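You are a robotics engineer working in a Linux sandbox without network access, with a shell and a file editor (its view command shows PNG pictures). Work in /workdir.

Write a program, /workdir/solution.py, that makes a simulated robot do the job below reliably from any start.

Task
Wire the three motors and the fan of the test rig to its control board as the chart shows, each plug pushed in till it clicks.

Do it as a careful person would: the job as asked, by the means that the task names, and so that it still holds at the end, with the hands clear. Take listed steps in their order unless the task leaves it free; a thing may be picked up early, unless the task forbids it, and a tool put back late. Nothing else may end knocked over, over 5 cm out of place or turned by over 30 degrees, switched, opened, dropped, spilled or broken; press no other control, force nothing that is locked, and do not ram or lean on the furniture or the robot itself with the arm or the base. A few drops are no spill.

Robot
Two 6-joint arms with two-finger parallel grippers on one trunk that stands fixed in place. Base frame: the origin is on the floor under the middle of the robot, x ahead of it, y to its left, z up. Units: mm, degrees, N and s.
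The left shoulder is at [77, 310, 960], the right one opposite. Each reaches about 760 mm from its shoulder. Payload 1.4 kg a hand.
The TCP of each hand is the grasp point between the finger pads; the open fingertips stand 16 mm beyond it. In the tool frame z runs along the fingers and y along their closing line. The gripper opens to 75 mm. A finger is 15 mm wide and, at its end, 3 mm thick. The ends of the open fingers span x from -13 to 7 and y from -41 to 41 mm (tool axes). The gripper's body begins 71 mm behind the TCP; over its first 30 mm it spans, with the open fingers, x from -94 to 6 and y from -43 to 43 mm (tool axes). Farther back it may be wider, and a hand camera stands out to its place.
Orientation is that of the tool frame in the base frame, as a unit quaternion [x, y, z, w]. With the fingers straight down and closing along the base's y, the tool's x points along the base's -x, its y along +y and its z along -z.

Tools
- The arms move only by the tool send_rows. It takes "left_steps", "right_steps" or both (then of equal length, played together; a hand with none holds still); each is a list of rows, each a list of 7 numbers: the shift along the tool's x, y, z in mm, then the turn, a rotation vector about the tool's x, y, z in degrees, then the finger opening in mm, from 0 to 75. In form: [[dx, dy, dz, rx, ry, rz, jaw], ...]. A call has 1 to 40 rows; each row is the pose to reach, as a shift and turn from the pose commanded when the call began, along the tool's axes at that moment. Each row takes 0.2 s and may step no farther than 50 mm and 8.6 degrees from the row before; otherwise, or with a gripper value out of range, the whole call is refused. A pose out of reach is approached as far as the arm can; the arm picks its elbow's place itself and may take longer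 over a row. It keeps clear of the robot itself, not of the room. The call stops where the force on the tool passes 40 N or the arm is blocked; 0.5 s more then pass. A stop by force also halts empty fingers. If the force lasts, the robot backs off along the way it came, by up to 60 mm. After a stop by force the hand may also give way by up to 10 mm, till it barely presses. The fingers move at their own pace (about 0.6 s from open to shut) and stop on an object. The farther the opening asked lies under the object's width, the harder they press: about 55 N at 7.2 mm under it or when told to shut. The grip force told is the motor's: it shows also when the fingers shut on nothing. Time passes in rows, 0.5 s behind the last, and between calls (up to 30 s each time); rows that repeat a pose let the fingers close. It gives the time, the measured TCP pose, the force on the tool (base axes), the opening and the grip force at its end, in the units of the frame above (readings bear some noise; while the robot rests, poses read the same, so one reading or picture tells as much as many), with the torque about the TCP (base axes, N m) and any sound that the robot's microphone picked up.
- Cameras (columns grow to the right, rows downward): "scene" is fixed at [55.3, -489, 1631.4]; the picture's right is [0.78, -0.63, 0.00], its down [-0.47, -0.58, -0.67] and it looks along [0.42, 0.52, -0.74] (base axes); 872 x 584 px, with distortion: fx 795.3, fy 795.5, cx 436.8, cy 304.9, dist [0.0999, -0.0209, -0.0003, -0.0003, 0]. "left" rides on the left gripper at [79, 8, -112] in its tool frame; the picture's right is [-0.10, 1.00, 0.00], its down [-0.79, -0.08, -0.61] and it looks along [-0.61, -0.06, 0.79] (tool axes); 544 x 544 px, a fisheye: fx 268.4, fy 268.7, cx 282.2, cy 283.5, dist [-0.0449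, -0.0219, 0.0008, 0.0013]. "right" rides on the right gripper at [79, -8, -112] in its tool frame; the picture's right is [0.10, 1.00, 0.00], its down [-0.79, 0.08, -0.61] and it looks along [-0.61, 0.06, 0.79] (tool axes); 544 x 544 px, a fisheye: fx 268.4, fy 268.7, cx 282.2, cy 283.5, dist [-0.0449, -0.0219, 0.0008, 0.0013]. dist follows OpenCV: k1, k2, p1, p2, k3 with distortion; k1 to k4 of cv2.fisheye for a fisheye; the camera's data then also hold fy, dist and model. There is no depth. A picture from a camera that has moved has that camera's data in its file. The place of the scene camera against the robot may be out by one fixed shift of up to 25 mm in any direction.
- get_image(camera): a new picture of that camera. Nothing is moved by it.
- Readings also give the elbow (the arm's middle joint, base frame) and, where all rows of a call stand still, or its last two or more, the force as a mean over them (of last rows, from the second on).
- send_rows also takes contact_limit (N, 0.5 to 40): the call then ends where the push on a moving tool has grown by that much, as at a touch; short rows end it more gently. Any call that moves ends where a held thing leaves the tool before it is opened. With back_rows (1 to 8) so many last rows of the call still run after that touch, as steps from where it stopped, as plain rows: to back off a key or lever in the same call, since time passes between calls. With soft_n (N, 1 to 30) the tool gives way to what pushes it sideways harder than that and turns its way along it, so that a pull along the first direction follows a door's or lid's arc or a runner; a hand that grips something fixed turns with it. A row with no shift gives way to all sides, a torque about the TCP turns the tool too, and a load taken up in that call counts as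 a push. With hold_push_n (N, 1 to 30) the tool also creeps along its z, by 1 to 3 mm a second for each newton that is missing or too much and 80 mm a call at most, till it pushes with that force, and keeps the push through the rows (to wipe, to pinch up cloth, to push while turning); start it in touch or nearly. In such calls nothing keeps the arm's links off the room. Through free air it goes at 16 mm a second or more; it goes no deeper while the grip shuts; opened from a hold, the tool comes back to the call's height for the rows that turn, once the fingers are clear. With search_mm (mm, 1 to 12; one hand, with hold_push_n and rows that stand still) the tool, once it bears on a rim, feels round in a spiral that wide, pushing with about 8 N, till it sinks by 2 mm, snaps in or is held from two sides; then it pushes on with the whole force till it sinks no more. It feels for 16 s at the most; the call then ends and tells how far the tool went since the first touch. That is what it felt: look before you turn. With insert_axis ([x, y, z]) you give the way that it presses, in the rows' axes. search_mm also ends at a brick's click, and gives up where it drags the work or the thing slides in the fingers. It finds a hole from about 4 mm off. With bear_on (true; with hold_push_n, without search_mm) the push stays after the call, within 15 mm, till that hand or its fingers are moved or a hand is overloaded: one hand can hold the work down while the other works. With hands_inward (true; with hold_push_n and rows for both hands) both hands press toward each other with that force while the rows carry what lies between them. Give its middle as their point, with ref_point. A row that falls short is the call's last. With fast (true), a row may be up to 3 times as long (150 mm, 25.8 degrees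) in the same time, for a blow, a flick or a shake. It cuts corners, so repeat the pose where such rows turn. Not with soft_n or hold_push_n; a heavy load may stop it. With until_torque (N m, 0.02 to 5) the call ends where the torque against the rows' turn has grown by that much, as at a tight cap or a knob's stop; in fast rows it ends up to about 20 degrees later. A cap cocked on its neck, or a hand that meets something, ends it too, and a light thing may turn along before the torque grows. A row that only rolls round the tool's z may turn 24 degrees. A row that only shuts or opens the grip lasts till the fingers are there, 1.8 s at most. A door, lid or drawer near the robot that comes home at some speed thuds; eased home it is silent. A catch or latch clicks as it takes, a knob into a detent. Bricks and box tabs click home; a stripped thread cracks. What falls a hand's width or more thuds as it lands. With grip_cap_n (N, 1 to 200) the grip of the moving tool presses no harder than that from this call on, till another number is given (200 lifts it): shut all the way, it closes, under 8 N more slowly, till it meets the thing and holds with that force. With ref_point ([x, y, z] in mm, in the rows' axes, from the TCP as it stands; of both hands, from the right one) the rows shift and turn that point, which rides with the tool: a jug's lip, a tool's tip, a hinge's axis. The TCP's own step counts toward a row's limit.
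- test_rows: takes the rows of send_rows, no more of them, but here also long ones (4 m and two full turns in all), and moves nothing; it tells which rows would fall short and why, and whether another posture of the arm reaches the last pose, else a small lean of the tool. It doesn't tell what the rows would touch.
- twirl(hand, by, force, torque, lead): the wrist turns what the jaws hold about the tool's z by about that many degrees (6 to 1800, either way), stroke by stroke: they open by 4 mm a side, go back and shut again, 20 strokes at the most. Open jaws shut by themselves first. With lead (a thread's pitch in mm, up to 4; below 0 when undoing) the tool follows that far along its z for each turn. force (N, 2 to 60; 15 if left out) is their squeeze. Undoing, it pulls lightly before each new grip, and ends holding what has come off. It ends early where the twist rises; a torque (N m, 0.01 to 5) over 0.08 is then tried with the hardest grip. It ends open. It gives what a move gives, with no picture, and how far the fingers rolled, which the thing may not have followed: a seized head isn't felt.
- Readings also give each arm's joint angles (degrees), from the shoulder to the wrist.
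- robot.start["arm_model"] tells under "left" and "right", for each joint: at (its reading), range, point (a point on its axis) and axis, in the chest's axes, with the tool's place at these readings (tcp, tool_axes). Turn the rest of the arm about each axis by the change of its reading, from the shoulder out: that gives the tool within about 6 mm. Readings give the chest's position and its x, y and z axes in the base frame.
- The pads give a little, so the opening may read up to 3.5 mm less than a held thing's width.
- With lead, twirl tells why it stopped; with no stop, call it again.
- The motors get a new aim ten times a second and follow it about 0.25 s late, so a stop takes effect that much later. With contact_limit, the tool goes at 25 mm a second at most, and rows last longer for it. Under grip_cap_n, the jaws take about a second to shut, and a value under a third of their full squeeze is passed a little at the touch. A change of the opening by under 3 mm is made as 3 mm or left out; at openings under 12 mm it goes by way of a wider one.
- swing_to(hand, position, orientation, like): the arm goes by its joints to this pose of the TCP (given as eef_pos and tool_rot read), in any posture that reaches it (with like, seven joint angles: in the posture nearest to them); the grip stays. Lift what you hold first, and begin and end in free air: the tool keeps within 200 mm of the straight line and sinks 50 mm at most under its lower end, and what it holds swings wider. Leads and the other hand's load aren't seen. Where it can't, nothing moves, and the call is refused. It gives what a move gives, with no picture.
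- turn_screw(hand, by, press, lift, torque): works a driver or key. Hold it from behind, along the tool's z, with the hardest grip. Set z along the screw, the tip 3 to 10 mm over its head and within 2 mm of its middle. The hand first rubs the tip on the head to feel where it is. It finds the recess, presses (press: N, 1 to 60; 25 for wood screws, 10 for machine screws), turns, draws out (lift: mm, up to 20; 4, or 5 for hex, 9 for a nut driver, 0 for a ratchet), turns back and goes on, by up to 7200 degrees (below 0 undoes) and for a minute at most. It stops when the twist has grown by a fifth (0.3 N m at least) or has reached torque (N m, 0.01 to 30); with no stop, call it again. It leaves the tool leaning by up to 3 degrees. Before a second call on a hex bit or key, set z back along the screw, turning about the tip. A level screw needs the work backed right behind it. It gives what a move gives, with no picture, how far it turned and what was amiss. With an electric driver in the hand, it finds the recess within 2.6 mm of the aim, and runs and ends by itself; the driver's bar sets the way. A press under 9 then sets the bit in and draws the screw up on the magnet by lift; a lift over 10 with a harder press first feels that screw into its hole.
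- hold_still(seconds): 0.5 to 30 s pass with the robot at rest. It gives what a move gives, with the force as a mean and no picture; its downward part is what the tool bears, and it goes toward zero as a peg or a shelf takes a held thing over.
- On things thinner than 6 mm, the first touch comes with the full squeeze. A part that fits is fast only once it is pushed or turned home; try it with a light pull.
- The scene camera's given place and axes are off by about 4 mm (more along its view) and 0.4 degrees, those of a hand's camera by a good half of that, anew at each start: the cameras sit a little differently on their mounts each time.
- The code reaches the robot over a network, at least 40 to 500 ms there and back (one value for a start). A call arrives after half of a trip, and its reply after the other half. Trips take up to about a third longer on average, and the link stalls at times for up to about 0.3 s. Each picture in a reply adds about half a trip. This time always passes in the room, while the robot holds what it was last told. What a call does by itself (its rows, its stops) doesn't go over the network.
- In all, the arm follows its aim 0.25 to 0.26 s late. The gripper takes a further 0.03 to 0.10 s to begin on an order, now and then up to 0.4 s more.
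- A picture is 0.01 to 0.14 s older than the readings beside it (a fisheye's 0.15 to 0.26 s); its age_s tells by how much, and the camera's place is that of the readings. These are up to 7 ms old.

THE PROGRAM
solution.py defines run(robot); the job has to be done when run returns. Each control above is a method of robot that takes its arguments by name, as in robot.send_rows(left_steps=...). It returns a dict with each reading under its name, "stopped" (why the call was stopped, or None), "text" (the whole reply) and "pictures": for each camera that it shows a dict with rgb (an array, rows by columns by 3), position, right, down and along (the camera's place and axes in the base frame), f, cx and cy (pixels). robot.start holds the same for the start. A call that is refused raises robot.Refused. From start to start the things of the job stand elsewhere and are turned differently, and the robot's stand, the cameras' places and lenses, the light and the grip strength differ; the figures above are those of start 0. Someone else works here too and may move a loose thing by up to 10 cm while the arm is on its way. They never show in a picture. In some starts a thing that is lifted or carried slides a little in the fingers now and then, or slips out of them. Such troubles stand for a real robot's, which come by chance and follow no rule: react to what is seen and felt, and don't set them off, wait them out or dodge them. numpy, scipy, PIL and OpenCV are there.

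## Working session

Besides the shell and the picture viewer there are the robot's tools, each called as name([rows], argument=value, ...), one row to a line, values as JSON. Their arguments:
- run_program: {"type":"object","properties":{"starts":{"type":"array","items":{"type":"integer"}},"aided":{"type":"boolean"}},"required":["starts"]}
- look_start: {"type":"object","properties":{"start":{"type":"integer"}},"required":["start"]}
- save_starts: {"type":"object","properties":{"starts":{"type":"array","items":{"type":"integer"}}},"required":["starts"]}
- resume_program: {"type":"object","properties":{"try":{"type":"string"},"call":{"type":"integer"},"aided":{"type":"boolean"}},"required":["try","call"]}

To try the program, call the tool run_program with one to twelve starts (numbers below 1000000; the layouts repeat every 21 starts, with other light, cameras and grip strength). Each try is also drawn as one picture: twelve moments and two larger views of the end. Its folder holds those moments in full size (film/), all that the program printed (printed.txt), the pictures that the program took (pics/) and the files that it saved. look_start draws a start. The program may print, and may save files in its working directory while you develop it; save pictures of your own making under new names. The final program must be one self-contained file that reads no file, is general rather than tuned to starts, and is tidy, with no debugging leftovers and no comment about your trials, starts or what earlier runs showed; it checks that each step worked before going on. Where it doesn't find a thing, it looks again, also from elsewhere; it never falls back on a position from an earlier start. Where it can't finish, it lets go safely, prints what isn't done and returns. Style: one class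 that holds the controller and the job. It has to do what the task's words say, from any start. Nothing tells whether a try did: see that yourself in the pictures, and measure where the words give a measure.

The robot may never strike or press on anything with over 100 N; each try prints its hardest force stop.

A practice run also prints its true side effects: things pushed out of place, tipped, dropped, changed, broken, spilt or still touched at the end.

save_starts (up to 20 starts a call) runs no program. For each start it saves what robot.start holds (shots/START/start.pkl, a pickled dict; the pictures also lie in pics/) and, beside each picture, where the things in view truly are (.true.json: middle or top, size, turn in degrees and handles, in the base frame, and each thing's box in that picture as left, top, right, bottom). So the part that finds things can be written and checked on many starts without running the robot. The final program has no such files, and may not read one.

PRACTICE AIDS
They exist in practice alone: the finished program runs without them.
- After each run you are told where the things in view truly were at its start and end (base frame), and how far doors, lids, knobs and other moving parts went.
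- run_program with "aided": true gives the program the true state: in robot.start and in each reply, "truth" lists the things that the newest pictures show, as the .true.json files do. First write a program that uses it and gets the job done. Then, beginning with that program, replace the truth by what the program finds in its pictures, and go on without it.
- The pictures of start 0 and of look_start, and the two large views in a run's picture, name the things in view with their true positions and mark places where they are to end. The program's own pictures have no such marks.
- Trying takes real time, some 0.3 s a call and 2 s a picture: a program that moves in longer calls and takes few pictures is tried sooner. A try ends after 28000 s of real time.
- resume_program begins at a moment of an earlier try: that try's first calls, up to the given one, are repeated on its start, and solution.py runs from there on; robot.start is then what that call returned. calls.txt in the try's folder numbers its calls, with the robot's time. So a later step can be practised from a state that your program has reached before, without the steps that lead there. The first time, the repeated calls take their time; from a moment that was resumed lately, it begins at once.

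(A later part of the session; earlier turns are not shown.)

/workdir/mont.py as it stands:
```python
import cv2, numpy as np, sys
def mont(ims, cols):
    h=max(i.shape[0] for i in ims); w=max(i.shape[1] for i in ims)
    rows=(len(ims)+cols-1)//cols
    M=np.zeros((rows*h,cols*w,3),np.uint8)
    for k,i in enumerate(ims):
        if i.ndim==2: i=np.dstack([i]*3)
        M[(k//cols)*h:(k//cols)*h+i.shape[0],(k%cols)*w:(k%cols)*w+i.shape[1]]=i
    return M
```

```bash
cd /workdir && wc -l core.py job.py dev.py && cat core.py
```

```text
  328 core.py
  434 job.py
   34 dev.py
  796 total
"""Wires the three motors and the fan of the test rig to its control board.

The arms' readings are several degrees off, so every step is steered by the hand cameras: an edge
model of the rig gives the hand's true pose, and an edge model of the plug gives the plug's.

Frames (mm, 4x4 matrices). Rig: origin in the middle of the plate's top, x toward the sockets,
y to the left, z up. Plug: origin in the middle of its body's front face, x along its nose.
"""
import cv2
import numpy as np
from scipy.ndimage import correlate1d
from scipy.spatial.transform import Rotation

HANDS = {"left": 1, "right": -1}

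# The chart: each lead with its sockets, from left to right.
CHART = {"red": ["motor X", "board X"], "green": ["motor Y", "board Y"],
         "blue": ["board Z", "motor Z"], "yellow": ["board FAN"]}

# The rig's dimensions.
PLATE_HEIGHT = 754.0
FACE_X, SOCKET_Z = 83.5, 20.7
SOCKET_Y = {"motor Y": 244.9, "motor X": 149.9, "board X": 63.1, "board Y": 21.0,
            "board Z": -21.0, "board FAN": -63.0, "motor Z": -149.9}
BOARD_LETTERS = [  # strokes of X, Y, Z and FAN on the board's face: y, z to y, z
    (67.8, 46.8, 58.1, 33.6), (58.5, 46.7, 68.3, 33.4), (25.5, 46.8, 21.1, 38.9), (16.6, 46.9, 21, 39),
    (21, 39, 21, 33.2), (-15.8, 45.6, -26, 45.6), (-25.1, 45.4, -16, 34.5), (-15.5, 34.6, -26.5, 34.5),
    (-47.7, 46, -47.7, 33.8), (-47, 45.2, -55.5, 45.3), (-48, 39.6, -55, 39.5), (-60.7, 46.1, -57, 33.7),
    (-62.1, 46.1, -65.9, 33.9), (-70, 46, -70.1, 34), (-78.3, 46, -78, 34), (-70.9, 45.8, -77.7, 34.1)]
NOSE = 10.8  # how far a plug's nose stands out of its body
SEATED = -3.0  # where the body of a plug that has clicked in ends, from the socket's face

# How much of red, green and blue shows each material against its surroundings.
TINT = {"light": np.array([1, 1, 1]) / 3, "dark": np.array([-1, -1, -1]) / 3,
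        "orange": np.array([.8, 0, -.8]), "grey": np.array([-.8, 0, .8]),
        "red": np.array([1, -.5, -.5]), "green": np.array([-.5, 1, -.5]),
        "blue": np.array([-.7, 0, .7]), "yellow": np.array([.4, .4, -.8])}
# Each plug's hue, how far that may be off, and its least saturation.
PAINT = {"red": (0, 13, .45), "green": (125, 35, .27), "blue": (217, 22, .38), "yellow": (47, 10, .5)}

JOINT_STIFFNESS = np.array([80, 80, 80, 80, 10, 10, 10.0])  # N m / rad
FINGERS_DOWN = np.diag([-1.0, 1, -1, 1])


def frame(shift=(0, 0, 0), turn=(0, 0, 0)):
    """The pose with this origin and this rotation vector (degrees)."""
    pose = np.eye(4)
    pose[:3, :3] = Rotation.from_rotvec(turn, degrees=True).as_matrix()
    pose[:3, 3] = shift
    return pose


def turn_of(pose):
    return Rotation.from_matrix(pose[:3, :3]).as_rotvec(degrees=True)


def heading(pose):
    return np.degrees(np.arctan2(pose[1, 0], pose[0, 0]))


def inverse(pose):
    return np.linalg.inv(pose)


def apply(pose, points):
    return np.asarray(points, float) @ pose[:3, :3].T + pose[:3, 3]


def unit(vectors):
    return vectors / (np.linalg.norm(vectors, axis=-1, keepdims=True) + 1e-12)


def arm_at(model, angles):
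    """The tool's pose in the chest's frame at these joint angles, and its Jacobian (m, rad)."""
    moved, axes = np.eye(4), []
    for at, point, axis, angle in zip(model["at"], np.array(model["point"]), np.array(model["axis"]), angles):
        axes.append((apply(moved, point), moved[:3, :3] @ axis))
        moved = moved @ frame(point, axis * (angle - at)) @ frame(-point)
    tool = moved @ frame(model["tcp"], Rotation.from_matrix(np.transpose(model["tool_axes"])).as_rotvec(degrees=True))
    return tool, np.array([np.r_[np.cross(axis, tool[:3, 3] - point) / 1000, axis] for point, axis in axes]).T


def project(picture, points):
    """Pixels of points that are given in the axes of a fisheye camera."""
    off = np.hypot(points[..., 0], points[..., 1]) + 1e-9
    angle = np.arctan2(off, points[..., 2])
    scale = angle * np.polyval([*picture["dist"][3::-1], 1], angle ** 2) / off
    return points[..., :2] * scale[..., None] * [picture["f"], picture["fy"]] + [picture["cx"], picture["cy"]]


def sample(image, pixels):
    """The image's values at an array of pixel places; zero outside it."""
    flat = pixels.reshape(-1, 2).astype(np.float32)
    rows = np.pad(flat, ((0, 1024 - len(flat) % 1024), (0, 0))).reshape(-1, 1024, 2)
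    values = cv2.remap(image, rows, None, cv2.INTER_LINEAR).reshape(-1, *image.shape[2:])
    return values[:len(flat)].reshape(*pixels.shape[:-1], *image.shape[2:])


def edge(start, end, out, tint, face, other=None, line=False, pitch=1.5, trim=1.2):
    """Points along one edge of a model. It shows where just one of its two faces is seen.

    The tint lies on the side opposite to `out`, or, with `line`, on the edge itself.
    """
    start, end, face = (np.array(a, float) for a in (start, end, face))
    length = np.linalg.norm(end - start)
    trim = min(trim, length / 3)
    count = max(1, round((length - 2 * trim) / pitch))
    along = (end - start) / length
    steps = trim + (length - 2 * trim) * (np.arange(count) + .5) / count
    shared = dict(along=along, out=out, tint=TINT[tint], face=face, other=-face if other is None else other,
                  line=line, flat=other is None, span=min(pitch, length))
    points = {key: np.repeat(np.array([value], float), count, 0) for key, value in shared.items()}
    return {"at": start + steps[:, None] * along, **points}


def join(models):
    return {key: np.concatenate([model[key] for model in models]) for key in models[0]}


def pick(model, chosen):
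    return {key: values[chosen] for key, values in model.items()}


def ring(corners, normal, tint, **options):
    """The rim of a flat convex patch."""
    corners = np.array(corners, float)
    return join([edge(a, b, (a + b) / 2 - corners.mean(0), tint, normal, **options)
                 for a, b in zip(corners, np.roll(corners, -1, 0))])


def prism(outline, back, front, tint, **options):
    """The edges of a body with a regular or rectangular outline (y, z) that runs along x."""
    corners = np.c_[np.zeros(len(outline)), outline]
    following = np.roll(corners, -1, 0)
    faces = unit((corners + following) / 2 - corners.mean(0))
    x = np.array([1.0, 0, 0])
    edges = []
    for a, b, face, before in zip(corners, following, faces, np.roll(faces, 1, 0)):
        edges.append(edge(a + back * x, a + front * x, face + before, tint, face, before, **options))
        for end, cap in ((back, -x), (front, x)):
            edges.append(edge(a + end * x, b + end * x, face + cap, tint, face, cap, **options))
    return join(edges)


def rectangle(a, b, half_a, half_b):
    return np.array([a, b]) + np.array([(-1, -1), (1, -1), (1, 1), (-1, 1)]) * [half_a, half_b]


def circle(a, b, radius, corners):
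    angles = 2 * np.pi * (np.arange(corners) + .5) / corners
    return np.array([a, b]) + radius * np.c_[np.cos(angles), np.sin(angles)]


def corners_of(low, high):
    return np.array(np.meshgrid(*zip(low, high)), float).reshape(3, -1).T


def rig_model():
    """The edges of the plate, the labels, the motors' socket blocks and the control board."""
    up, front = np.array([0, 0, 1.0]), np.array([-1.0, 0, 0])

    def on_face(outline):
        return np.c_[np.full(len(outline), FACE_X), outline]

    def label(y, half):
        return ring(np.c_[rectangle(70.4, y, 6.6, half), np.zeros(4)], up, "light")

    board = prism(rectangle(0, 25.2, 88.9, 24.8), FACE_X, FACE_X + 60, "dark")
    parts = [pick(board, (board["at"][:, 0] == FACE_X) & (board["at"][:, 2] < 49) | (board["at"][:, 2] < .5)),
             label(-248.4, 13.8), edge((-142, -328, 0), (-142, 329, 0), front, "grey", up, pitch=6)]
    for y in (329, -328):
        side = np.array([0, np.sign(y), 0])
        parts.append(edge((-142, y, 0), (140, y, 0), side, "grey", up, side, pitch=6))
    for name, y in SOCKET_Y.items():
        if name.startswith("motor"):
            block = prism(rectangle(y, 22.65, 18.45, 22.65), FACE_X, FACE_X + 13.1, "orange")
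            parts += [pick(block, (block["at"][:, 0] == FACE_X) | (block["at"][:, 2] > 45)), label(y, 25.2),
                      ring(on_face(rectangle(y, SOCKET_Z, 7.3, 4.4)), front, "grey")]
        else:
            outline = circle(y, SOCKET_Z, 3.7, 8) if name == "board FAN" else rectangle(y, SOCKET_Z, 6.9, 3.9)
            parts.append(ring(on_face(outline), front, "light", line=True))
    for y0, z0, y1, z1 in BOARD_LETTERS:
        parts.append(edge((FACE_X, y0, z0), (FACE_X, y1, z1), (0, z1 - z0, y0 - y1), "light", front, line=True))
    return join(parts)


def rig_blocks():
    """The boxes (low corner, high corner) that hide parts of the rig behind them."""
    motors = [y for name, y in SOCKET_Y.items() if name.startswith("motor")]
    return [((FACE_X, -88.5, .6), (FACE_X + 60, 88.5, 50))] + \
        [((FACE_X, y - 18, .2), (FACE_X + 13, y + 18, 45)) for y in motors] + \
        [((FACE_X + 15, y - 21, 0), (FACE_X + 57, y + 21, 43)) for y in motors]


def socket_at(name, depth=0.0):
    """The pose of a plug that is in line with this socket, with its body so far from the socket's face."""
    return frame((FACE_X + depth, SOCKET_Y[name], SOCKET_Z))


def grip_on(plug, colour, above=0.0):
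    """The hand's pose that takes a plug by its sides. It leans, so that it keeps clear of the sockets."""
    return frame((0, 0, above)) @ plug @ frame((-20, 0, 18 - plug_size(colour)[1]), (0, -35, 0)) @ FINGERS_DOWN


def plug_size(colour):
    """The length of a plug's body and the height of its axis when it lies."""
    return (26.3, 7.1) if colour == "yellow" else (24.0, 6.2)


def plug_outline(colour):
    """The outline of a plug's body, but for where its cable leaves it."""
    length = plug_size(colour)[0]
    section = circle(0, 0, 6.65, 24) if colour == "yellow" else rectangle(0, 0, 8.2, 5.3)
    body = prism(section, -length, 0, colour, pitch=1)
    x, y, _ = body["at"].T
    return pick(body, (x > .1 - length) | (abs(y) > 4.2))


def plug_model(colour):
    """What shows best of a lying plug: a flat one's sides are in shade, so there it is the rim of its top."""
    if colour == "yellow":
        return plug_outline(colour)
    return ring(np.c_[rectangle(-12, 0, 12, 8.2), np.full(4, 5.3)], (0, 0, 1), colour, pitch=1)


def finger_model(gap):
    """The fingers' outlines in the tool frame, as the hand's camera sees them."""
    inner = [((5, 0, 15.1), (-6, 0, 15.1)), ((-4.9, 0, 16), (-16.2, 0, 3.5)), ((-16.8, 0, 3.5), (-43.3, 0, -38))]
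    outer = [((5, 2.7, 15), (6, 6.6, -12)), ((6.5, 8.3, -18), (10, 16.7, -48))]
    return join([edge(*((np.array(ends) + (0, gap / 2, 0)) * (1, side, 1)), (0, side * way, 0), "dark", (1, 0, 0))
                 for side in (1, -1) for way, edges in ((-1, inner), (1, outer)) for ends in edges])


def hand_solids(gap):
    """Convex parts that enclose the fingers and the gripper's body, in the tool frame."""
    finger = np.array([(6, 0, 16), (-6, 0, 16), (6, 3, 16), (-6, 3, 16), (-18, 0, 3), (-60, 0, -62),
                       (13, 0, -66), (11, 18, -50), (13, 20, -68), (-60, 20, -66)]) + (0, gap / 2, 0)
    return [finger, finger * (1, -1, 1), corners_of((-90, -45, -85), (10, 45, -66)),
            corners_of((-75, -30, -200), (-15, 30, -85))]


def free_mask(picture, solids, margin):
    """One where the picture shows the scene past these convex solids (camera axes), else zero."""
    mask = np.zeros(picture["rgb"].shape[:2], np.uint8)
    cv2.circle(mask, (round(picture["cx"]), round(picture["cy"])), round(1.02 * picture["f"]), 1, -1)
    for solid in solids:
        if (solid[:, 2] > 0).all():
            cv2.fillConvexPoly(mask, cv2.convexHull(project(picture, solid).round().astype(np.int32)), 0)
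    return cv2.erode(mask, np.ones((2 * margin + 1,) * 2, np.uint8)).astype(np.float32)


def in_sight(model, picture, pose, mask, blocks=()):
    """The model's points that the camera sees, with their pixels, edge directions and weights."""
    sight = inverse(pose)[:3, 3] - model["at"]
    facing, other = ((unit(sight) * model[key]).sum(1) for key in ("face", "other"))
    points = apply(pose, model["at"])
    seen = (facing * other < 0) & ((facing > .15) | (model["flat"] == 0)) & (points[:, 2] > 20)
    seen &= sample(mask, project(picture, points)) > .99
    for low, high in blocks:
        reach = (np.array([low, high])[:, None] - model["at"]) / (sight + 1e-9)
        enter, leave = reach.min(0).max(1), reach.max(0).min(1)
        seen &= (leave < enter + .002) | (leave < .002)
    part = pick(model, seen)
    pixel, ahead, beside = (project(picture, apply(pose, part["at"] + .1 * unit(step)))
                            for step in (np.zeros(3), part["along"], part["out"]))
    tangent = unit(ahead - pixel)
    normal = tangent[:, ::-1] * (-1, 1)
    normal *= np.sign(((beside - pixel) * normal).sum(1))[:, None]
    weight = np.minimum(1, np.linalg.norm(ahead - pixel, axis=1) * 10 * part["span"] / 3)
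    return dict(part, pixel=pixel, tangent=tangent, normal=normal, weight=weight)


def trace(image, part, radius):
    """Seeks each point's edge across its line. Gives the pixels found and how clear they are (0 to 1)."""
    offsets = np.arange(-radius - 2.5, radius + 2.6, .5)
    across = part["pixel"][:, None] + offsets[:, None] * part["normal"][:, None]
    colours = sum(sample(image, across + k * part["tangent"][:, None]) for k in (-1, 0, 1)) / 3
    profile = np.einsum("ndc,nc->nd", colours, part["tint"])
    x = np.arange(-5, 6) / 2
    step, ridge = -x * np.exp(-x * x / 1.62), (1 - x * x / 1.96) * np.exp(-x * x / 3.92)
    answers = [correlate1d(profile, k / k[k > 0].sum(), 1) for k in (step, ridge - ridge.mean())]
    answer, offsets = np.where(part["line"][:, None] > 0, answers[1], answers[0])[:, 4:-4], offsets[5:-5]
    before, middle, after = answer[:, :-2], answer[:, 1:-1], answer[:, 2:]
    peaks = np.where((middle > before) & (middle >= after), middle * np.exp(-.7 * (offsets / radius) ** 2), 0)
    best = np.arange(len(peaks)), peaks.argmax(1)
    bend = np.minimum(before[best] - 2 * middle[best] + after[best], -1e-6)
    found = peaks[best] > 0
    offset = np.where(found, offsets[best[1]] + .25 * (before[best] - after[best]) / bend, 0)
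    return part["pixel"] + offset[:, None] * part["normal"], found * np.clip((middle[best] - 2) / 10, 0, 1)


def fit(picture, model, place, spread, radii, mask, blocks=()):
    """Fits a model to a picture. `place` gives the model's pose in the camera's axes for six numbers,
    which are expected to lie within `spread` of zero.

    Gives these numbers, the share of the edges in sight that match, and the numbers' covariance.
    """
    image = picture["rgb"].astype(np.float32)
    prior = np.diag(1 / np.array(spread, float) ** 2)
    state, share, information = np.zeros(6), 0.0, prior
    for radius in radii:
        part = in_sight(model, picture, place(state), mask, blocks)
        if part["weight"].sum() < 6:
            return state, 0.0, np.linalg.inv(prior)
        found, clear = trace(image, part, radius)
        scale = max(radius / 5, .45)

        def misses(x):
            return ((found - project(picture, apply(place(x), part["at"]))) * part["normal"]).sum(1)

        miss = misses(state)
        slope = np.stack([(miss - misses(state + step)) * 1e3 for step in np.eye(6) * 1e-3], 1)
        for _ in range(3):
            weight = clear * part["weight"] / (1 + (miss / scale) ** 2) / (2 * scale) ** 2
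            information = slope.T @ (slope * weight[:, None]) + prior
            state = state + np.linalg.solve(information, slope.T @ (weight * miss) - prior @ state)
            miss = misses(state)
        share = np.average((clear > .1) & (abs(miss) < 1), weights=part["weight"])
    return state, share, np.linalg.inv(information)


def scores(picture, part, poses, mask, blur):
    """How well the edges in `part` would suit the picture at each of these poses."""
    image = cv2.GaussianBlur(picture["rgb"].astype(np.float32), (0, 0), blur)
    pixels = project(picture, part["at"] @ poses[:, :3, :3].transpose(0, 2, 1) + poses[:, None, :3, 3])
    step = 1.5 * blur * part["normal"]
    contrast = np.einsum("hnc,nc->hn", sample(image, pixels - step) - sample(image, pixels + step), part["tint"])
    return (np.clip(contrast, -10, 20) * sample(mask, pixels)) @ (part["weight"] * (part["line"] == 0))
```

```bash
cd /workdir && cat job.py
```

```text
class Wiring:
    """The controller of both arms and the job that they do."""

    def __init__(self, robot):
        self.robot = robot
        self.reply = robot.start
        self.model = rig_model()
        self.rig = frame((420, 0, PLATE_HEIGHT))
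        self.aim = {hand: self.reading(hand) for hand in HANDS}
        self.jaw = {hand: self.gap(hand) for hand in HANDS}
        self.mount = {hand: inverse(self.aim[hand]) @ self.camera(robot.start["pictures"][hand]) for hand in HANDS}
        self.offset = {hand: np.zeros(3) for hand in HANDS}
        self.twist = {hand: np.eye(4) for hand in HANDS}
        self.sightings = {hand: [] for hand in HANDS}
        self.working = None
        self.held = None
        self.clicked = False
        self.plugged = []

    # Readings and moves

    def reading(self, hand):
        """The hand's pose in the base frame, as its motors tell it."""
        turn = Rotation.from_quat(self.reply[hand + "_tool_rot"]).as_rotvec(degrees=True)
        return frame(self.reply[hand + "_eef_pos"], turn)

    def gap(self, hand):
        return self.reply[hand + "_finger_gap"]

    def pose(self, hand):
        """The hand's true pose in the rig's frame: its reading, put right by the last look."""
        return frame(self.offset[hand]) @ inverse(self.rig) @ self.reading(hand) @ self.twist[hand]

    def as_read(self, hand, pose):
        """What the motors would tell at this true pose in the rig's frame."""
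        return self.rig @ frame(-self.offset[hand]) @ pose @ inverse(self.twist[hand])

    def follow(self, hand, path, **options):
        """Commands these poses in the base frame, a row for each. Tells whether nothing stopped the hand."""
        ways = [inverse(self.aim[hand]) @ pose for pose in path]
        rows = [[*map(float, way[:3, 3]), *map(float, turn_of(way)), float(self.jaw[hand])] for way in ways]
        self.reply = self.robot.send_rows(**{hand + "_steps": rows}, **options)
        self.aim[hand] = self.reading(hand) if self.reply["stopped"] else path[-1]
        self.clicked |= any(sound in str(self.reply.get("heard")) for sound in ("snap", "click"))
        return not self.reply["stopped"]

    def send(self, hand, goal, pace=30, rest=1, **options):
        """Commands a straight way to a pose in the base frame, at `pace` mm a row, and rests there."""
        start = self.aim[hand]
        way = inverse(start) @ goal
        count = int(np.ceil(max(np.linalg.norm(way[:3, 3]) / pace, np.linalg.norm(turn_of(way)) / 6, 1e-6)))
        parts = np.linspace(0, 1, min(count, 40 - rest) + 1)[1:]
        path = [start @ frame(part * way[:3, 3], part * turn_of(way)) for part in parts]
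        return self.follow(hand, path + [goal] * rest, **options)

    def move(self, hand, goal, **options):
        """Commands a true pose in the rig's frame."""
        return self.send(hand, self.as_read(hand, goal), **options)

    def nudge(self, hand, goal, **options):
        """Like move, but it also makes up for how far the hand rests from its command."""
        wanted, now = self.as_read(hand, goal), self.reading(hand)
        aim = wanted @ inverse(now) @ self.aim[hand]
        aim[:3, 3] = self.aim[hand][:3, 3] + wanted[:3, 3] - now[:3, 3]
        return self.send(hand, aim, **options)

    def set_jaw(self, hand, opening):
        self.jaw[hand] = opening
        self.send(hand, self.aim[hand], rest=2)

    def strain(self, hand, angles, point, force):
        """How far a command must lie beyond the tool (tool axes) for the soft joints to give this force there."""
        model = self.robot.start["arm_model"][hand]
        tool, jacobian = arm_at(model, angles)
        torques = jacobian.T @ np.r_[tool[:3, :3] @ force, tool[:3, :3] @ np.cross(point, force) / 1000]
        return inverse(tool) @ arm_at(model, angles + np.degrees(torques / JOINT_STIFFNESS))[0]

    def rise(self, hand, height):
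        """Takes the hand up to this height over the plate, if it is lower."""
        pose = self.pose(hand)
        if pose[2, 3] < height - 10:
            self.move(hand, frame((0, 0, height - pose[2, 3])) @ pose, rest=0)

    def park(self, hand):
        self.jaw[hand] = 75
        self.send(hand, frame((300, HANDS[hand] * 280, 960), (0, -10, 0)) @ FINGERS_DOWN)

    def choose_hand(self, y):
        """The hand for work at this place along the rig. The other one gets out of its way."""
        side = apply(self.rig, (60, y, 0))[1]
        hand = self.working if self.working and abs(side) < 15 else "left" if side > 0 else "right"
        if self.working not in (None, hand):
            self.rise(self.working, 130)
            self.park(self.working)
        self.working = hand
        return hand

    # Seeing the rig

    @staticmethod
    def camera(picture):
        axes = np.array([picture["right"], picture["down"], picture["along"]], float).T
        return frame(picture["position"], Rotation.from_matrix(axes).as_rotvec(degrees=True))

    def picture(self, hand):
        return self.robot.get_image(camera=hand)["pictures"][hand]

    def calibrate(self, hand, picture):
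        """Finds by the fingers' outlines where the camera sits on the hand."""
        mount = self.mount[hand]
        state, share, _ = fit(picture, finger_model(self.gap(hand)), lambda x: inverse(mount @ frame(x[:3], x[3:])),
                              (1.5, 1.5, 2.5, .15, .15, .15), (10, 6, 4, 2, 2), free_mask(picture, [], 2))
        if share > .5:
            self.mount[hand] = mount @ frame(state[:3], state[3:])
        return share > .5

    def hand_parts(self, hand):
        """The convex parts of both hands and of the held plug, in the axes of this hand's camera."""
        to_camera = inverse(self.pose(hand) @ self.mount[hand])
        parts = [apply(to_camera @ self.pose(name), solid) for name in HANDS for solid in hand_solids(self.gap(name))]
        if self.held is not None:
            parts.append(apply(to_camera @ self.pose(self.working) @ self.held, corners_of((-32, -9, -7), (NOSE, 9, 7))))
        return parts

    def seated_boxes(self):
        return [apply(socket_at(name), [(-32, -10, -8), (1, 10, 8)]) for name in self.plugged]

    def match_rig(self, hand, picture, mask, guess, spread, radii):
        """Fits the hand's true pose from a guess. Gives the pose and the share of edges that match."""
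        state, share, _ = fit(picture, self.model, lambda x: inverse(guess @ frame(x[:3], x[3:]) @ self.mount[hand]),
                              np.repeat(spread, 3), radii, mask, rig_blocks() + self.seated_boxes())
        return guess @ frame(state[:3], state[3:]), share

    def turned_to_rig(self, hand, picture, mask, guess):
        """The guess, with the camera turned so that the rig's edges suit the picture best."""
        seen = inverse(guess @ self.mount[hand])
        part = pick(in_sight(self.model, picture, seen, mask, rig_blocks()), slice(None, None, 3))
        turns = np.mgrid[-9:10, -9:10, -6:7:2].reshape(3, -1).T
        poses = np.tile(np.eye(4), (len(turns), 1, 1))
        poses[:, :3, :3] = Rotation.from_rotvec(turns, degrees=True).as_matrix()
        poses = poses @ seen
        return inverse(self.mount[hand] @ poses[scores(picture, part, poses, mask, 2).argmax()])

    def shifted_to_rig(self, hand, picture, mask):
        """Guesses of the hand's pose for the likeliest places of the rig on the table."""
        guesses = []
        shifts = np.mgrid[-200:201:10, -400:401:10, 0:1].reshape(3, -1).T
        for yaw in range(-24, 25, 6):
            rig = frame((420, self.reading(hand)[1, 3] / 2, PLATE_HEIGHT), (0, 0, yaw))
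            seen = inverse(self.reading(hand) @ self.mount[hand]) @ rig
            part = pick(in_sight(self.model, picture, seen, np.ones_like(mask)), slice(None, None, 4))
            poses = np.tile(seen, (len(shifts), 1, 1))
            poses[:, :3, 3] += shifts @ seen[:3, :3].T
            score = scores(picture, part, poses, mask, 4)
            guesses.append((score.max(), inverse(self.mount[hand] @ poses[score.argmax()])))
        return [guess for _, guess in sorted(guesses, key=lambda pair: -pair[0])[:3]]

    def look(self, hand, picture=None):
        """Takes a picture and finds the hand's true pose in it. Gives the view, or None."""
        picture = picture or self.picture(hand)
        mask = free_mask(picture, self.hand_parts(hand), 4)
        guess, known = self.pose(hand), any(self.sightings.values())
        pose, share = guess, 0
        if self.sightings[hand]:
            pose, share = self.match_rig(hand, picture, mask, guess, (4, 2), (8, 5, 3, 2, 2))
        for wide in ([False] if known else []) + [True]:
            if share < .7:
                for start in self.shifted_to_rig(hand, picture, mask) if wide else [guess]:
                    start = self.turned_to_rig(hand, picture, mask, start)
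                    trial = self.match_rig(hand, picture, mask, start, (25, 6), (12, 12, 8, 8, 5, 3, 2, 2))
                    pose, share = max((pose, share), trial, key=lambda pair: pair[1])
        self.share = share  #DEV
        if share < .55:
            return None
        self.note_sighting(hand, pose)
        seen = inverse(pose @ self.mount[hand])
        hidden = self.hand_parts(hand) + [apply(seen, corners_of(*box)) for box in self.seated_boxes()]
        return dict(picture=picture, mask=free_mask(picture, hidden, 2), seen=seen)

    def note_sighting(self, hand, pose):
        """Renews the rig's place in the base frame and what the hand's readings are off by."""
        reading = self.reading(hand)
        if self.sightings[hand] and np.linalg.norm((pose - self.pose(hand))[:3, 3]) > 25:
            self.sightings = {name: [] for name in HANDS}
        self.sightings[hand].append((reading, pose))
        pairs = [pair for pairs in self.sightings.values() for pair in pairs]
        read, true = (np.array([complex(*pair[k][:2, 3]) for pair in pairs]) for k in (0, 1))
        by_axes = np.mean([np.exp(1j * np.radians(heading(a @ inverse(b)))) for a, b in pairs])
        turn = np.mean((read - read.mean()) * (true - true.mean()).conj()) + 20 ** 2 * by_axes
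        middle = read.mean() - true.mean() * turn / abs(turn)
        self.rig = frame((middle.real, middle.imag, PLATE_HEIGHT), (0, 0, np.angle(turn, deg=True)))
        for name in HANDS:
            if self.sightings[name]:
                reading, pose = self.sightings[name][-1]
                reading = inverse(self.rig) @ reading
                self.offset[name] = (pose - reading)[:3, 3]
                self.twist[name] = frame(turn=turn_of(inverse(reading) @ pose))

    # Seeing the plugs

    @staticmethod
    def from_above(view, height):
        """A 1 mm grid over the plate and round it: its points, their pixels and which of them the view shows.

        Also gives the picture's hue, saturation and brightness, measured against the plate's colour.
        """
        grid = np.mgrid[-230:78, -450:451, 0:1].squeeze().transpose(1, 2, 0) + (0, 0, height)
        points = apply(view["seen"], grid)
        pixels = project(view["picture"], points)
        shown = (sample(view["mask"], pixels) > .5) & (points[..., 2] > 0)
        plate = shown & (abs(grid[..., 1]) < 320) & (grid[..., 0] > -135)
        image = view["picture"]["rgb"].astype(np.float32)
        grey = np.median(sample(image, pixels[plate]) if plate.any() else image.reshape(-1, 3), 0)
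        return grid, pixels, shown, cv2.split(cv2.cvtColor(image / np.maximum(grey, 1), cv2.COLOR_RGB2HSV))

    def lying_plugs(self, view, colour):
        """The poses of this colour's loose plugs in a view, in the rig's frame, from left to right."""
        grid, pixels, shown, (hue, fullness, value) = self.from_above(view, plug_size(colour)[1])
        middle, width, least = PAINT[colour]
        paint = ((abs((hue - middle + 180) % 360 - 180) < width) & (fullness > least) & (value > .2)).astype(np.float32)
        bodies = cv2.morphologyEx((shown & (sample(paint, pixels) > .5)).astype(np.uint8), cv2.MORPH_OPEN,
                                  cv2.getStructuringElement(cv2.MORPH_ELLIPSE, (11, 11)))
        _, _, stats, centres = cv2.connectedComponentsWithStats(bodies)
        plugs = []
        for (column, row), area in zip(centres[1:], stats[1:, cv2.CC_STAT_AREA]):
            if area > 150:
                guess = self.rough_plug(view, colour, grid[round(row), round(column)], paint, value)
                plug, share = self.match_lying(view, colour, guess)
                if share > .55:
                    plugs.append(plug)
        return sorted(plugs, key=lambda plug: -plug[1, 3])

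    @staticmethod
    def rough_plug(view, colour, middle, paint, value):
        """The pose near this middle where body, light nose, dark relief and cable suit the picture best."""
        length = plug_size(colour)[0]
        poses = np.array([frame(middle + (x, y, 0), (0, 0, yaw)) @ frame((length / 2, 0, 0))
                          for x in range(-6, 7, 2) for y in range(-4, 5, 2) for yaw in range(0, 360, 8)])
        to_camera = view["seen"] @ poses

        def mean_of(image, xs, ys, zs):
            points = np.array(np.meshgrid(xs, ys, zs)).reshape(3, -1).T
            points = points @ to_camera[:, :3, :3].transpose(0, 2, 1) + to_camera[:, None, :3, 3]
            return sample(image, project(view["picture"], points)).mean(1)

        dark, light = (1 - paint) * np.clip(2 - 3 * value, 0, 1), (1 - paint) * np.clip(5 * value - 5.1, 0, 1)
        side = 4 if colour == "yellow" else 7
        score = 2 * mean_of(paint, np.linspace(1.5 - length, -1.5, 4), (-side, side), (-3.5, 3.5))
        score += mean_of(dark, -length - np.array([3.5, 5, 6.5]), 0, 1.5)
        score += mean_of(dark if colour == "yellow" else paint, -length - np.array([11, 14, 17]), 0, 0) / 2
        if colour != "yellow":
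            score += mean_of(light, (5.5, 7.5), (-4, 0, 4), 3)
        return poses[score.argmax()]

    @staticmethod
    def match_lying(view, colour, guess):
        """Fits a plug that lies on the plate. Gives its pose and the share of its edges that match."""
        body = frame((-12, 0, 0))
        state, share, _ = fit(view["picture"], plug_model(colour),
                              lambda x: view["seen"] @ guess @ body @ frame(x[:3], x[3:]) @ inverse(body),
                              (3, 3, .1, .2, .2, 5), (5, 3, 2, 2), view["mask"])
        return guess @ body @ frame(state[:3], state[3:]) @ inverse(body), share

    def match_held(self, hand, colour, picture):
        """Renews the held plug's pose in the hand. Tells whether the picture shows it there."""
        held, body = self.held, frame((-12, 0, 0))
        state, share, _ = fit(picture, plug_outline(colour),
                              lambda x: inverse(self.mount[hand]) @ held @ body @ frame(x[:3], x[3:]) @ inverse(body),
                              (1, 2, 2, 1, 1.5, 1), (6, 4, 3, 2, 2), free_mask(picture, [], 2))
        self.hshare, self.hstate = share, state  #DEV
        return held @ body @ frame(state[:3], state[3:]) @ inverse(body), share

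    # The job

    def find_plug(self, colour, socket):
        """Looks over the plate till it shows this lead's loose plugs. Gives the one for this socket."""
        open_sockets = [name for name in CHART[colour] if name not in self.plugged]
        middle = np.mean([SOCKET_Y[name] for name in open_sockets])
        for y in (middle, middle + 110, middle - 110):
            hand = self.choose_hand(y)
            self.rise(hand, 90)
            self.jaw[hand] = 75
            self.move(hand, frame((0, y, 150), (0, -25, 0)) @ FINGERS_DOWN)
            view = self.look(hand)
            plugs = self.lying_plugs(view, colour) if view else []
            if len(plugs) == len(open_sockets):
                return plugs[open_sockets.index(socket)]
        return None

    def pick_up(self, hand, colour, plug):
        self.rise(hand, 90)
        self.jaw[hand] = 32
        for above in (70, 35, 14, 5, 0):
            (self.move if above == 70 else self.nudge)(hand, grip_on(plug, colour, above))
            view = self.look(hand)
            if above > 20:
                plugs = self.lying_plugs(view, colour) if view else []
                if plugs:
                    plug = min(plugs, key=lambda other: np.linalg.norm((other - plug)[:3, 3]))
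                share = len(plugs)
            else:
                found, share = self.match_lying(view, colour, plug)
                if share > .6:
                    plug = found
            self.note('down', above, round(share, 2), 'plug', six(plug)[[0, 1, 5]], 'err', six(inverse(plug) @ self.pose(hand) @ inverse(grip_on(np.eye(4), colour, above))))  #DEV
        self.set_jaw(hand, 0)
        self.look(hand)
        lying = inverse(self.pose(hand)) @ plug
        self.held = frame(lying[:3, 3] * (1, 0, 1), turn_of(inverse(grip_on(np.eye(4), colour))))
        self.note('shut', self.gap(hand), self.reply[hand + '_grip_force'], six(grip_on(np.eye(4), colour) @ self.held))  #DEV
        return self.gap(hand) > 10

    def tip(self, hand, socket):
        """Where the held plug's tip is, from the middle of the socket's mouth."""
        return apply(inverse(socket_at(socket)) @ self.pose(hand) @ self.held, (NOSE, 0, 0))

    def line_up(self, hand, colour, socket, taken):
        for away in (29, 21, 14, 8.5, 4, 0):
            goal = frame((0, .3 - .3 * HANDS[hand] * away, .7)) @ socket_at(socket, -NOSE - away)
            if away > 20:
                self.nudge(hand, goal @ inverse(self.held), pace=30 if away > 25 else 2)
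            else:
                miss = apply(goal, (NOSE, 0, 0)) - apply(self.pose(hand) @ self.held, (NOSE, 0, 0))
                self.nudge(hand, frame(miss) @ self.pose(hand), pace=1.5)
            view = self.look(hand)
            if away > 10:
                self.held = taken
                self.held, share = self.match_held(hand, colour, view["picture"])
            self.note('near', away, self.tip(hand, socket) + (away, .3 * HANDS[hand] * away - .3, -.7), six(self.pose(hand) @ self.held)[3:], 'held', self.hstate, '%.2f' % self.hshare, self.reply[hand + '_contact_force'])  #DEV

    def brace(self, hand, y):
        """Presses the rig down with this hand's fingertips, beside this place. Gives the way back from that."""
        shoulder = apply(inverse(self.rig), (60, HANDS[hand] * 300, 0))

        def over(spot, height):
            turn = np.degrees(np.arctan2(*(spot - shoulder)[1::-1]))
            return frame((*spot[:2], height), (0, 0, turn)) @ frame(turn=(0, -25, 0)) @ FINGERS_DOWN @ frame((-5, 0, -16))

        def cost(points):
            beside = HANDS[hand] * (points[..., 1] - y)
            usable = (beside > 175) & (np.linalg.norm((points - shoulder)[..., :2], axis=-1) < 530)
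            usable &= (abs(points[..., 1]) < 312) & (abs(points[..., 0] + 45) < 80)
            return np.where(usable, beside + abs(points[..., 0] + 60) / 4, np.inf)

        points = np.mgrid[-120:40:10, -310:311:10, 0:1].reshape(3, -1).T
        self.jaw[hand] = 0
        self.move(hand, over(points[cost(points).argmin()], 110))
        view = self.look(hand)
        grid, pixels, shown, (_, fullness, value) = self.from_above(view, 0)
        bare = shown & (sample(fullness, pixels) < .2) & (sample(value, pixels) > .5)
        room = cv2.distanceTransform(bare.astype(np.uint8), cv2.DIST_L2, 3)
        costs = np.where(room > 18, cost(grid), np.inf)
        spot = grid[np.unravel_index(costs.argmin(), costs.shape)]
        self.move(hand, over(spot, 20))
        self.look(hand)
        self.nudge(hand, over(spot, -2), pace=5)
        angles, base = np.array(self.reply[hand + "_joint angles"]), self.aim[hand]
        force = inverse(self.pose(hand))[:3, :3] @ (-6, 0, -25)
        path = [base @ self.strain(hand, angles, (5, 0, 16), force * part) for part in np.linspace(0, 1, 9)]
        self.note('brace', spot, costs.min(), six(self.pose(hand) @ inverse(over(spot, 0)) @ frame(spot)), self.reply[hand + '_contact_force'])  #DEV
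        self.follow(hand, path[1:] + path[-1:])
        self.note('braced', six(self.pose(hand) @ inverse(over(spot, 0)) @ frame(spot)), self.reply[hand + '_contact_force'])  #DEV
        return path[-2::-1]

    def insert(self, hand, colour, socket):
        other = next(name for name in HANDS if name != hand)
        self.move(hand, frame((0, 0, 38)) @ self.pose(hand), rest=0)
        self.move(hand, frame((0, -10 * HANDS[hand], 22)) @ socket_at(socket, -48) @ inverse(self.held))
        self.look(hand)
        self.line_up(hand, colour, socket, self.held)
        angles, base = np.array(self.reply[hand + "_joint angles"]), self.aim[hand]
        self.clicked = False

        def pushing(newtons, phase=None):
            side = (0, 0) if phase is None else min(2.5, newtons / 2) * np.array([np.cos(phase), np.sin(phase)])
            return base @ self.strain(hand, angles, apply(self.held, (NOSE, 0, 0)), self.held[:3, :3] @ (newtons, *side))

        def ramp(start, end):
            path = [pushing(start + (end - start) * k / 6, k * np.pi / 3) for k in range(1, 7)]
            ok = self.follow(hand, path + [pushing(end)])
            view = self.look(hand)  #DEV
            self.match_held(hand, colour, view["picture"])  #DEV
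            self.note('push', end, self.tip(hand, socket), six(self.pose(hand) @ self.held)[3:], 'held', self.hstate[[0, 2, 4]], self.reply[hand + '_contact_force'], self.reply[other + '_contact_force'], self.reply[hand + '_eef_pos'], self.reply.get('heard'))  #DEV
            return ok

        ramp(0, 4)
        ramp(4, 6)
        way_back = self.brace(other, SOCKET_Y[socket])
        force = 6
        while force < 27 and not self.clicked and ramp(force, force + 2):
            force += 2
        if not self.reply["stopped"]:
            self.follow(hand, [pushing(newtons) for newtons in range(force - 2, -1, -2)])
        self.send(hand, self.reading(hand))
        if np.linalg.norm((self.aim[other] - self.reading(other))[:3, 3]) > 20:
            self.follow(other, way_back)
        self.rise(other, 120)
        self.park(other)
        self.look(hand)  #DEV
        self.note('RESULT', socket, hand, force, self.clicked, self.tip(hand, socket), self.reply[hand + '_contact_force'])  #DEV
        return self.clicked

    def let_go(self, hand):
        self.set_jaw(hand, 26)
        self.held = None
        self.move(hand, frame((-10, 0, 50)) @ self.pose(hand))

    def run(self):
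        for hand in HANDS:
            self.park(hand)
        for hand in HANDS:
            picture = self.picture(hand)
            self.calibrate(hand, picture)
            self.look(hand, picture)
        for colour, sockets in CHART.items():
            for socket in sockets:
                self.colour = colour  #DEV
                plug = self.find_plug(colour, socket)
                if plug is None:
                    print('no plug', socket)
                    continue
                hand = self.choose_hand((plug[1, 3] + SOCKET_Y[socket]) / 2)
                if self.pick_up(hand, colour, plug):
                    self.insert(hand, colour, socket)
                self.plugged.append(socket)
                self.let_go(hand)
        self.rise(self.working, 130)
        self.park(self.working)


def run(robot):
    Wiring(robot).run()
```

```bash
cd /workdir && cat dev.py dv.py && ls && ls runs
```

```text
# ---- development wrapper ----
import pickle as _pk, sys as _sys
np.set_printoptions(suppress=True, linewidth=200, precision=1)
def six(p): return np.r_[p[:3, 3], turn_of(p)]
class Spy:
    def __init__(s, robot):
        s.r = robot; s.start = robot.start; s.Refused = robot.Refused; s.n = 0; s.replies = []; s.out = open('trace.txt', 'w')
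    def __getattr__(s, k):
        f = getattr(s.r, k)
        def g(*a, **kw):
            rep = f(*a, **kw); s.n += 1
            s.replies.append((s.n, k, kw, {a: b for a, b in rep.items() if a not in ('pictures', 'truth')}))
            if rep.get('stopped') or rep.get('heard'): print(s.n, '!!', k, rep.get('stopped'), rep.get('heard'), file=s.out)
            if rep.get('stopped'): print(s.n, '!!', rep.get('stopped')[:90])
            return rep
        return g
class Dev(Wiring):
    LOG = []; colour = None; share = 0
    def look(s, hand, picture=None):
        picture = picture or s.picture(hand)
        v = Wiring.look(s, hand, picture)
        s.LOG.append(dict(n=s.robot.n, tag='', picture={k: x for k, x in picture.items() if k != 'rgb'}, seen=v and v['seen'], held=s.held, mount=s.mount[hand], gap=s.gap(hand), hand=hand, colour=s.colour, share=s.share, aim=s.aim[hand], plugged=list(s.plugged), guess=s.pose(hand)))
        if v is None: s.note('LOST rig')
        return v
    def note(s, *a):
        print(s.robot.n, '%.2f' % s.share, *a, file=s.robot.out)
        if a[0][:4].isupper(): print(s.robot.n, *a)
def run(robot):
    robot = Spy(robot); w = Dev(robot)
    try: w.run()
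    finally:
        robot.out.close(); _pk.dump(dict(log=w.LOG, replies=robot.replies), open('log.pkl', 'wb'))
"""dev drawing"""
import cv2, numpy as np
from mont import mont
def crop(picture, centre, half=40, z=6, marks=()):
    im=picture['rgb'][...,::-1]
    cx,cy=int(centre[0]),int(centre[1])
    M=np.array([[z,0,(half-cx+.5)*z-.5],[0,z,(half-cy+.5)*z-.5]],float)
    o=cv2.warpAffine(im,M,(2*half*z,2*half*z),flags=cv2.INTER_CUBIC)
    o=np.clip(255*(o/255.)**.75,0,255).astype(np.uint8)
    for P,col in marks:
        for p in P:
            q=M@[p[0],p[1],1]; cv2.circle(o,(int(q[0]*8),int(q[1]*8)),8,col,-1,cv2.LINE_AA,3)
    return np.ascontiguousarray(o[::-1,::-1])
def txt(o,s):
    cv2.putText(o,s,(4,16),0,.5,(0,0,0),3); cv2.putText(o,s,(4,16),0,.5,(255,255,255),1); return o
__pycache__
an1.py
an2.py
ba.py
ba0.pkl
ba1.pkl
core.py
dev.py
devlib.py
dv.py
exp.py
job.py
job_old.py
kin.py
model0.py
model1.py
mont.py
off1.py
off2.py
off3.py
off4.py
off5.py
ov.py
pics
runs
shots
solution.py
start0
startviews.pkl
t1.py
t2.py
t3.py
trk.py
view
003_start1
004_start1
005_start1
005_start9
006_start1
007_start1
008_start1
009_start2
009_start9
010_start2
011_start2
011_start9
```

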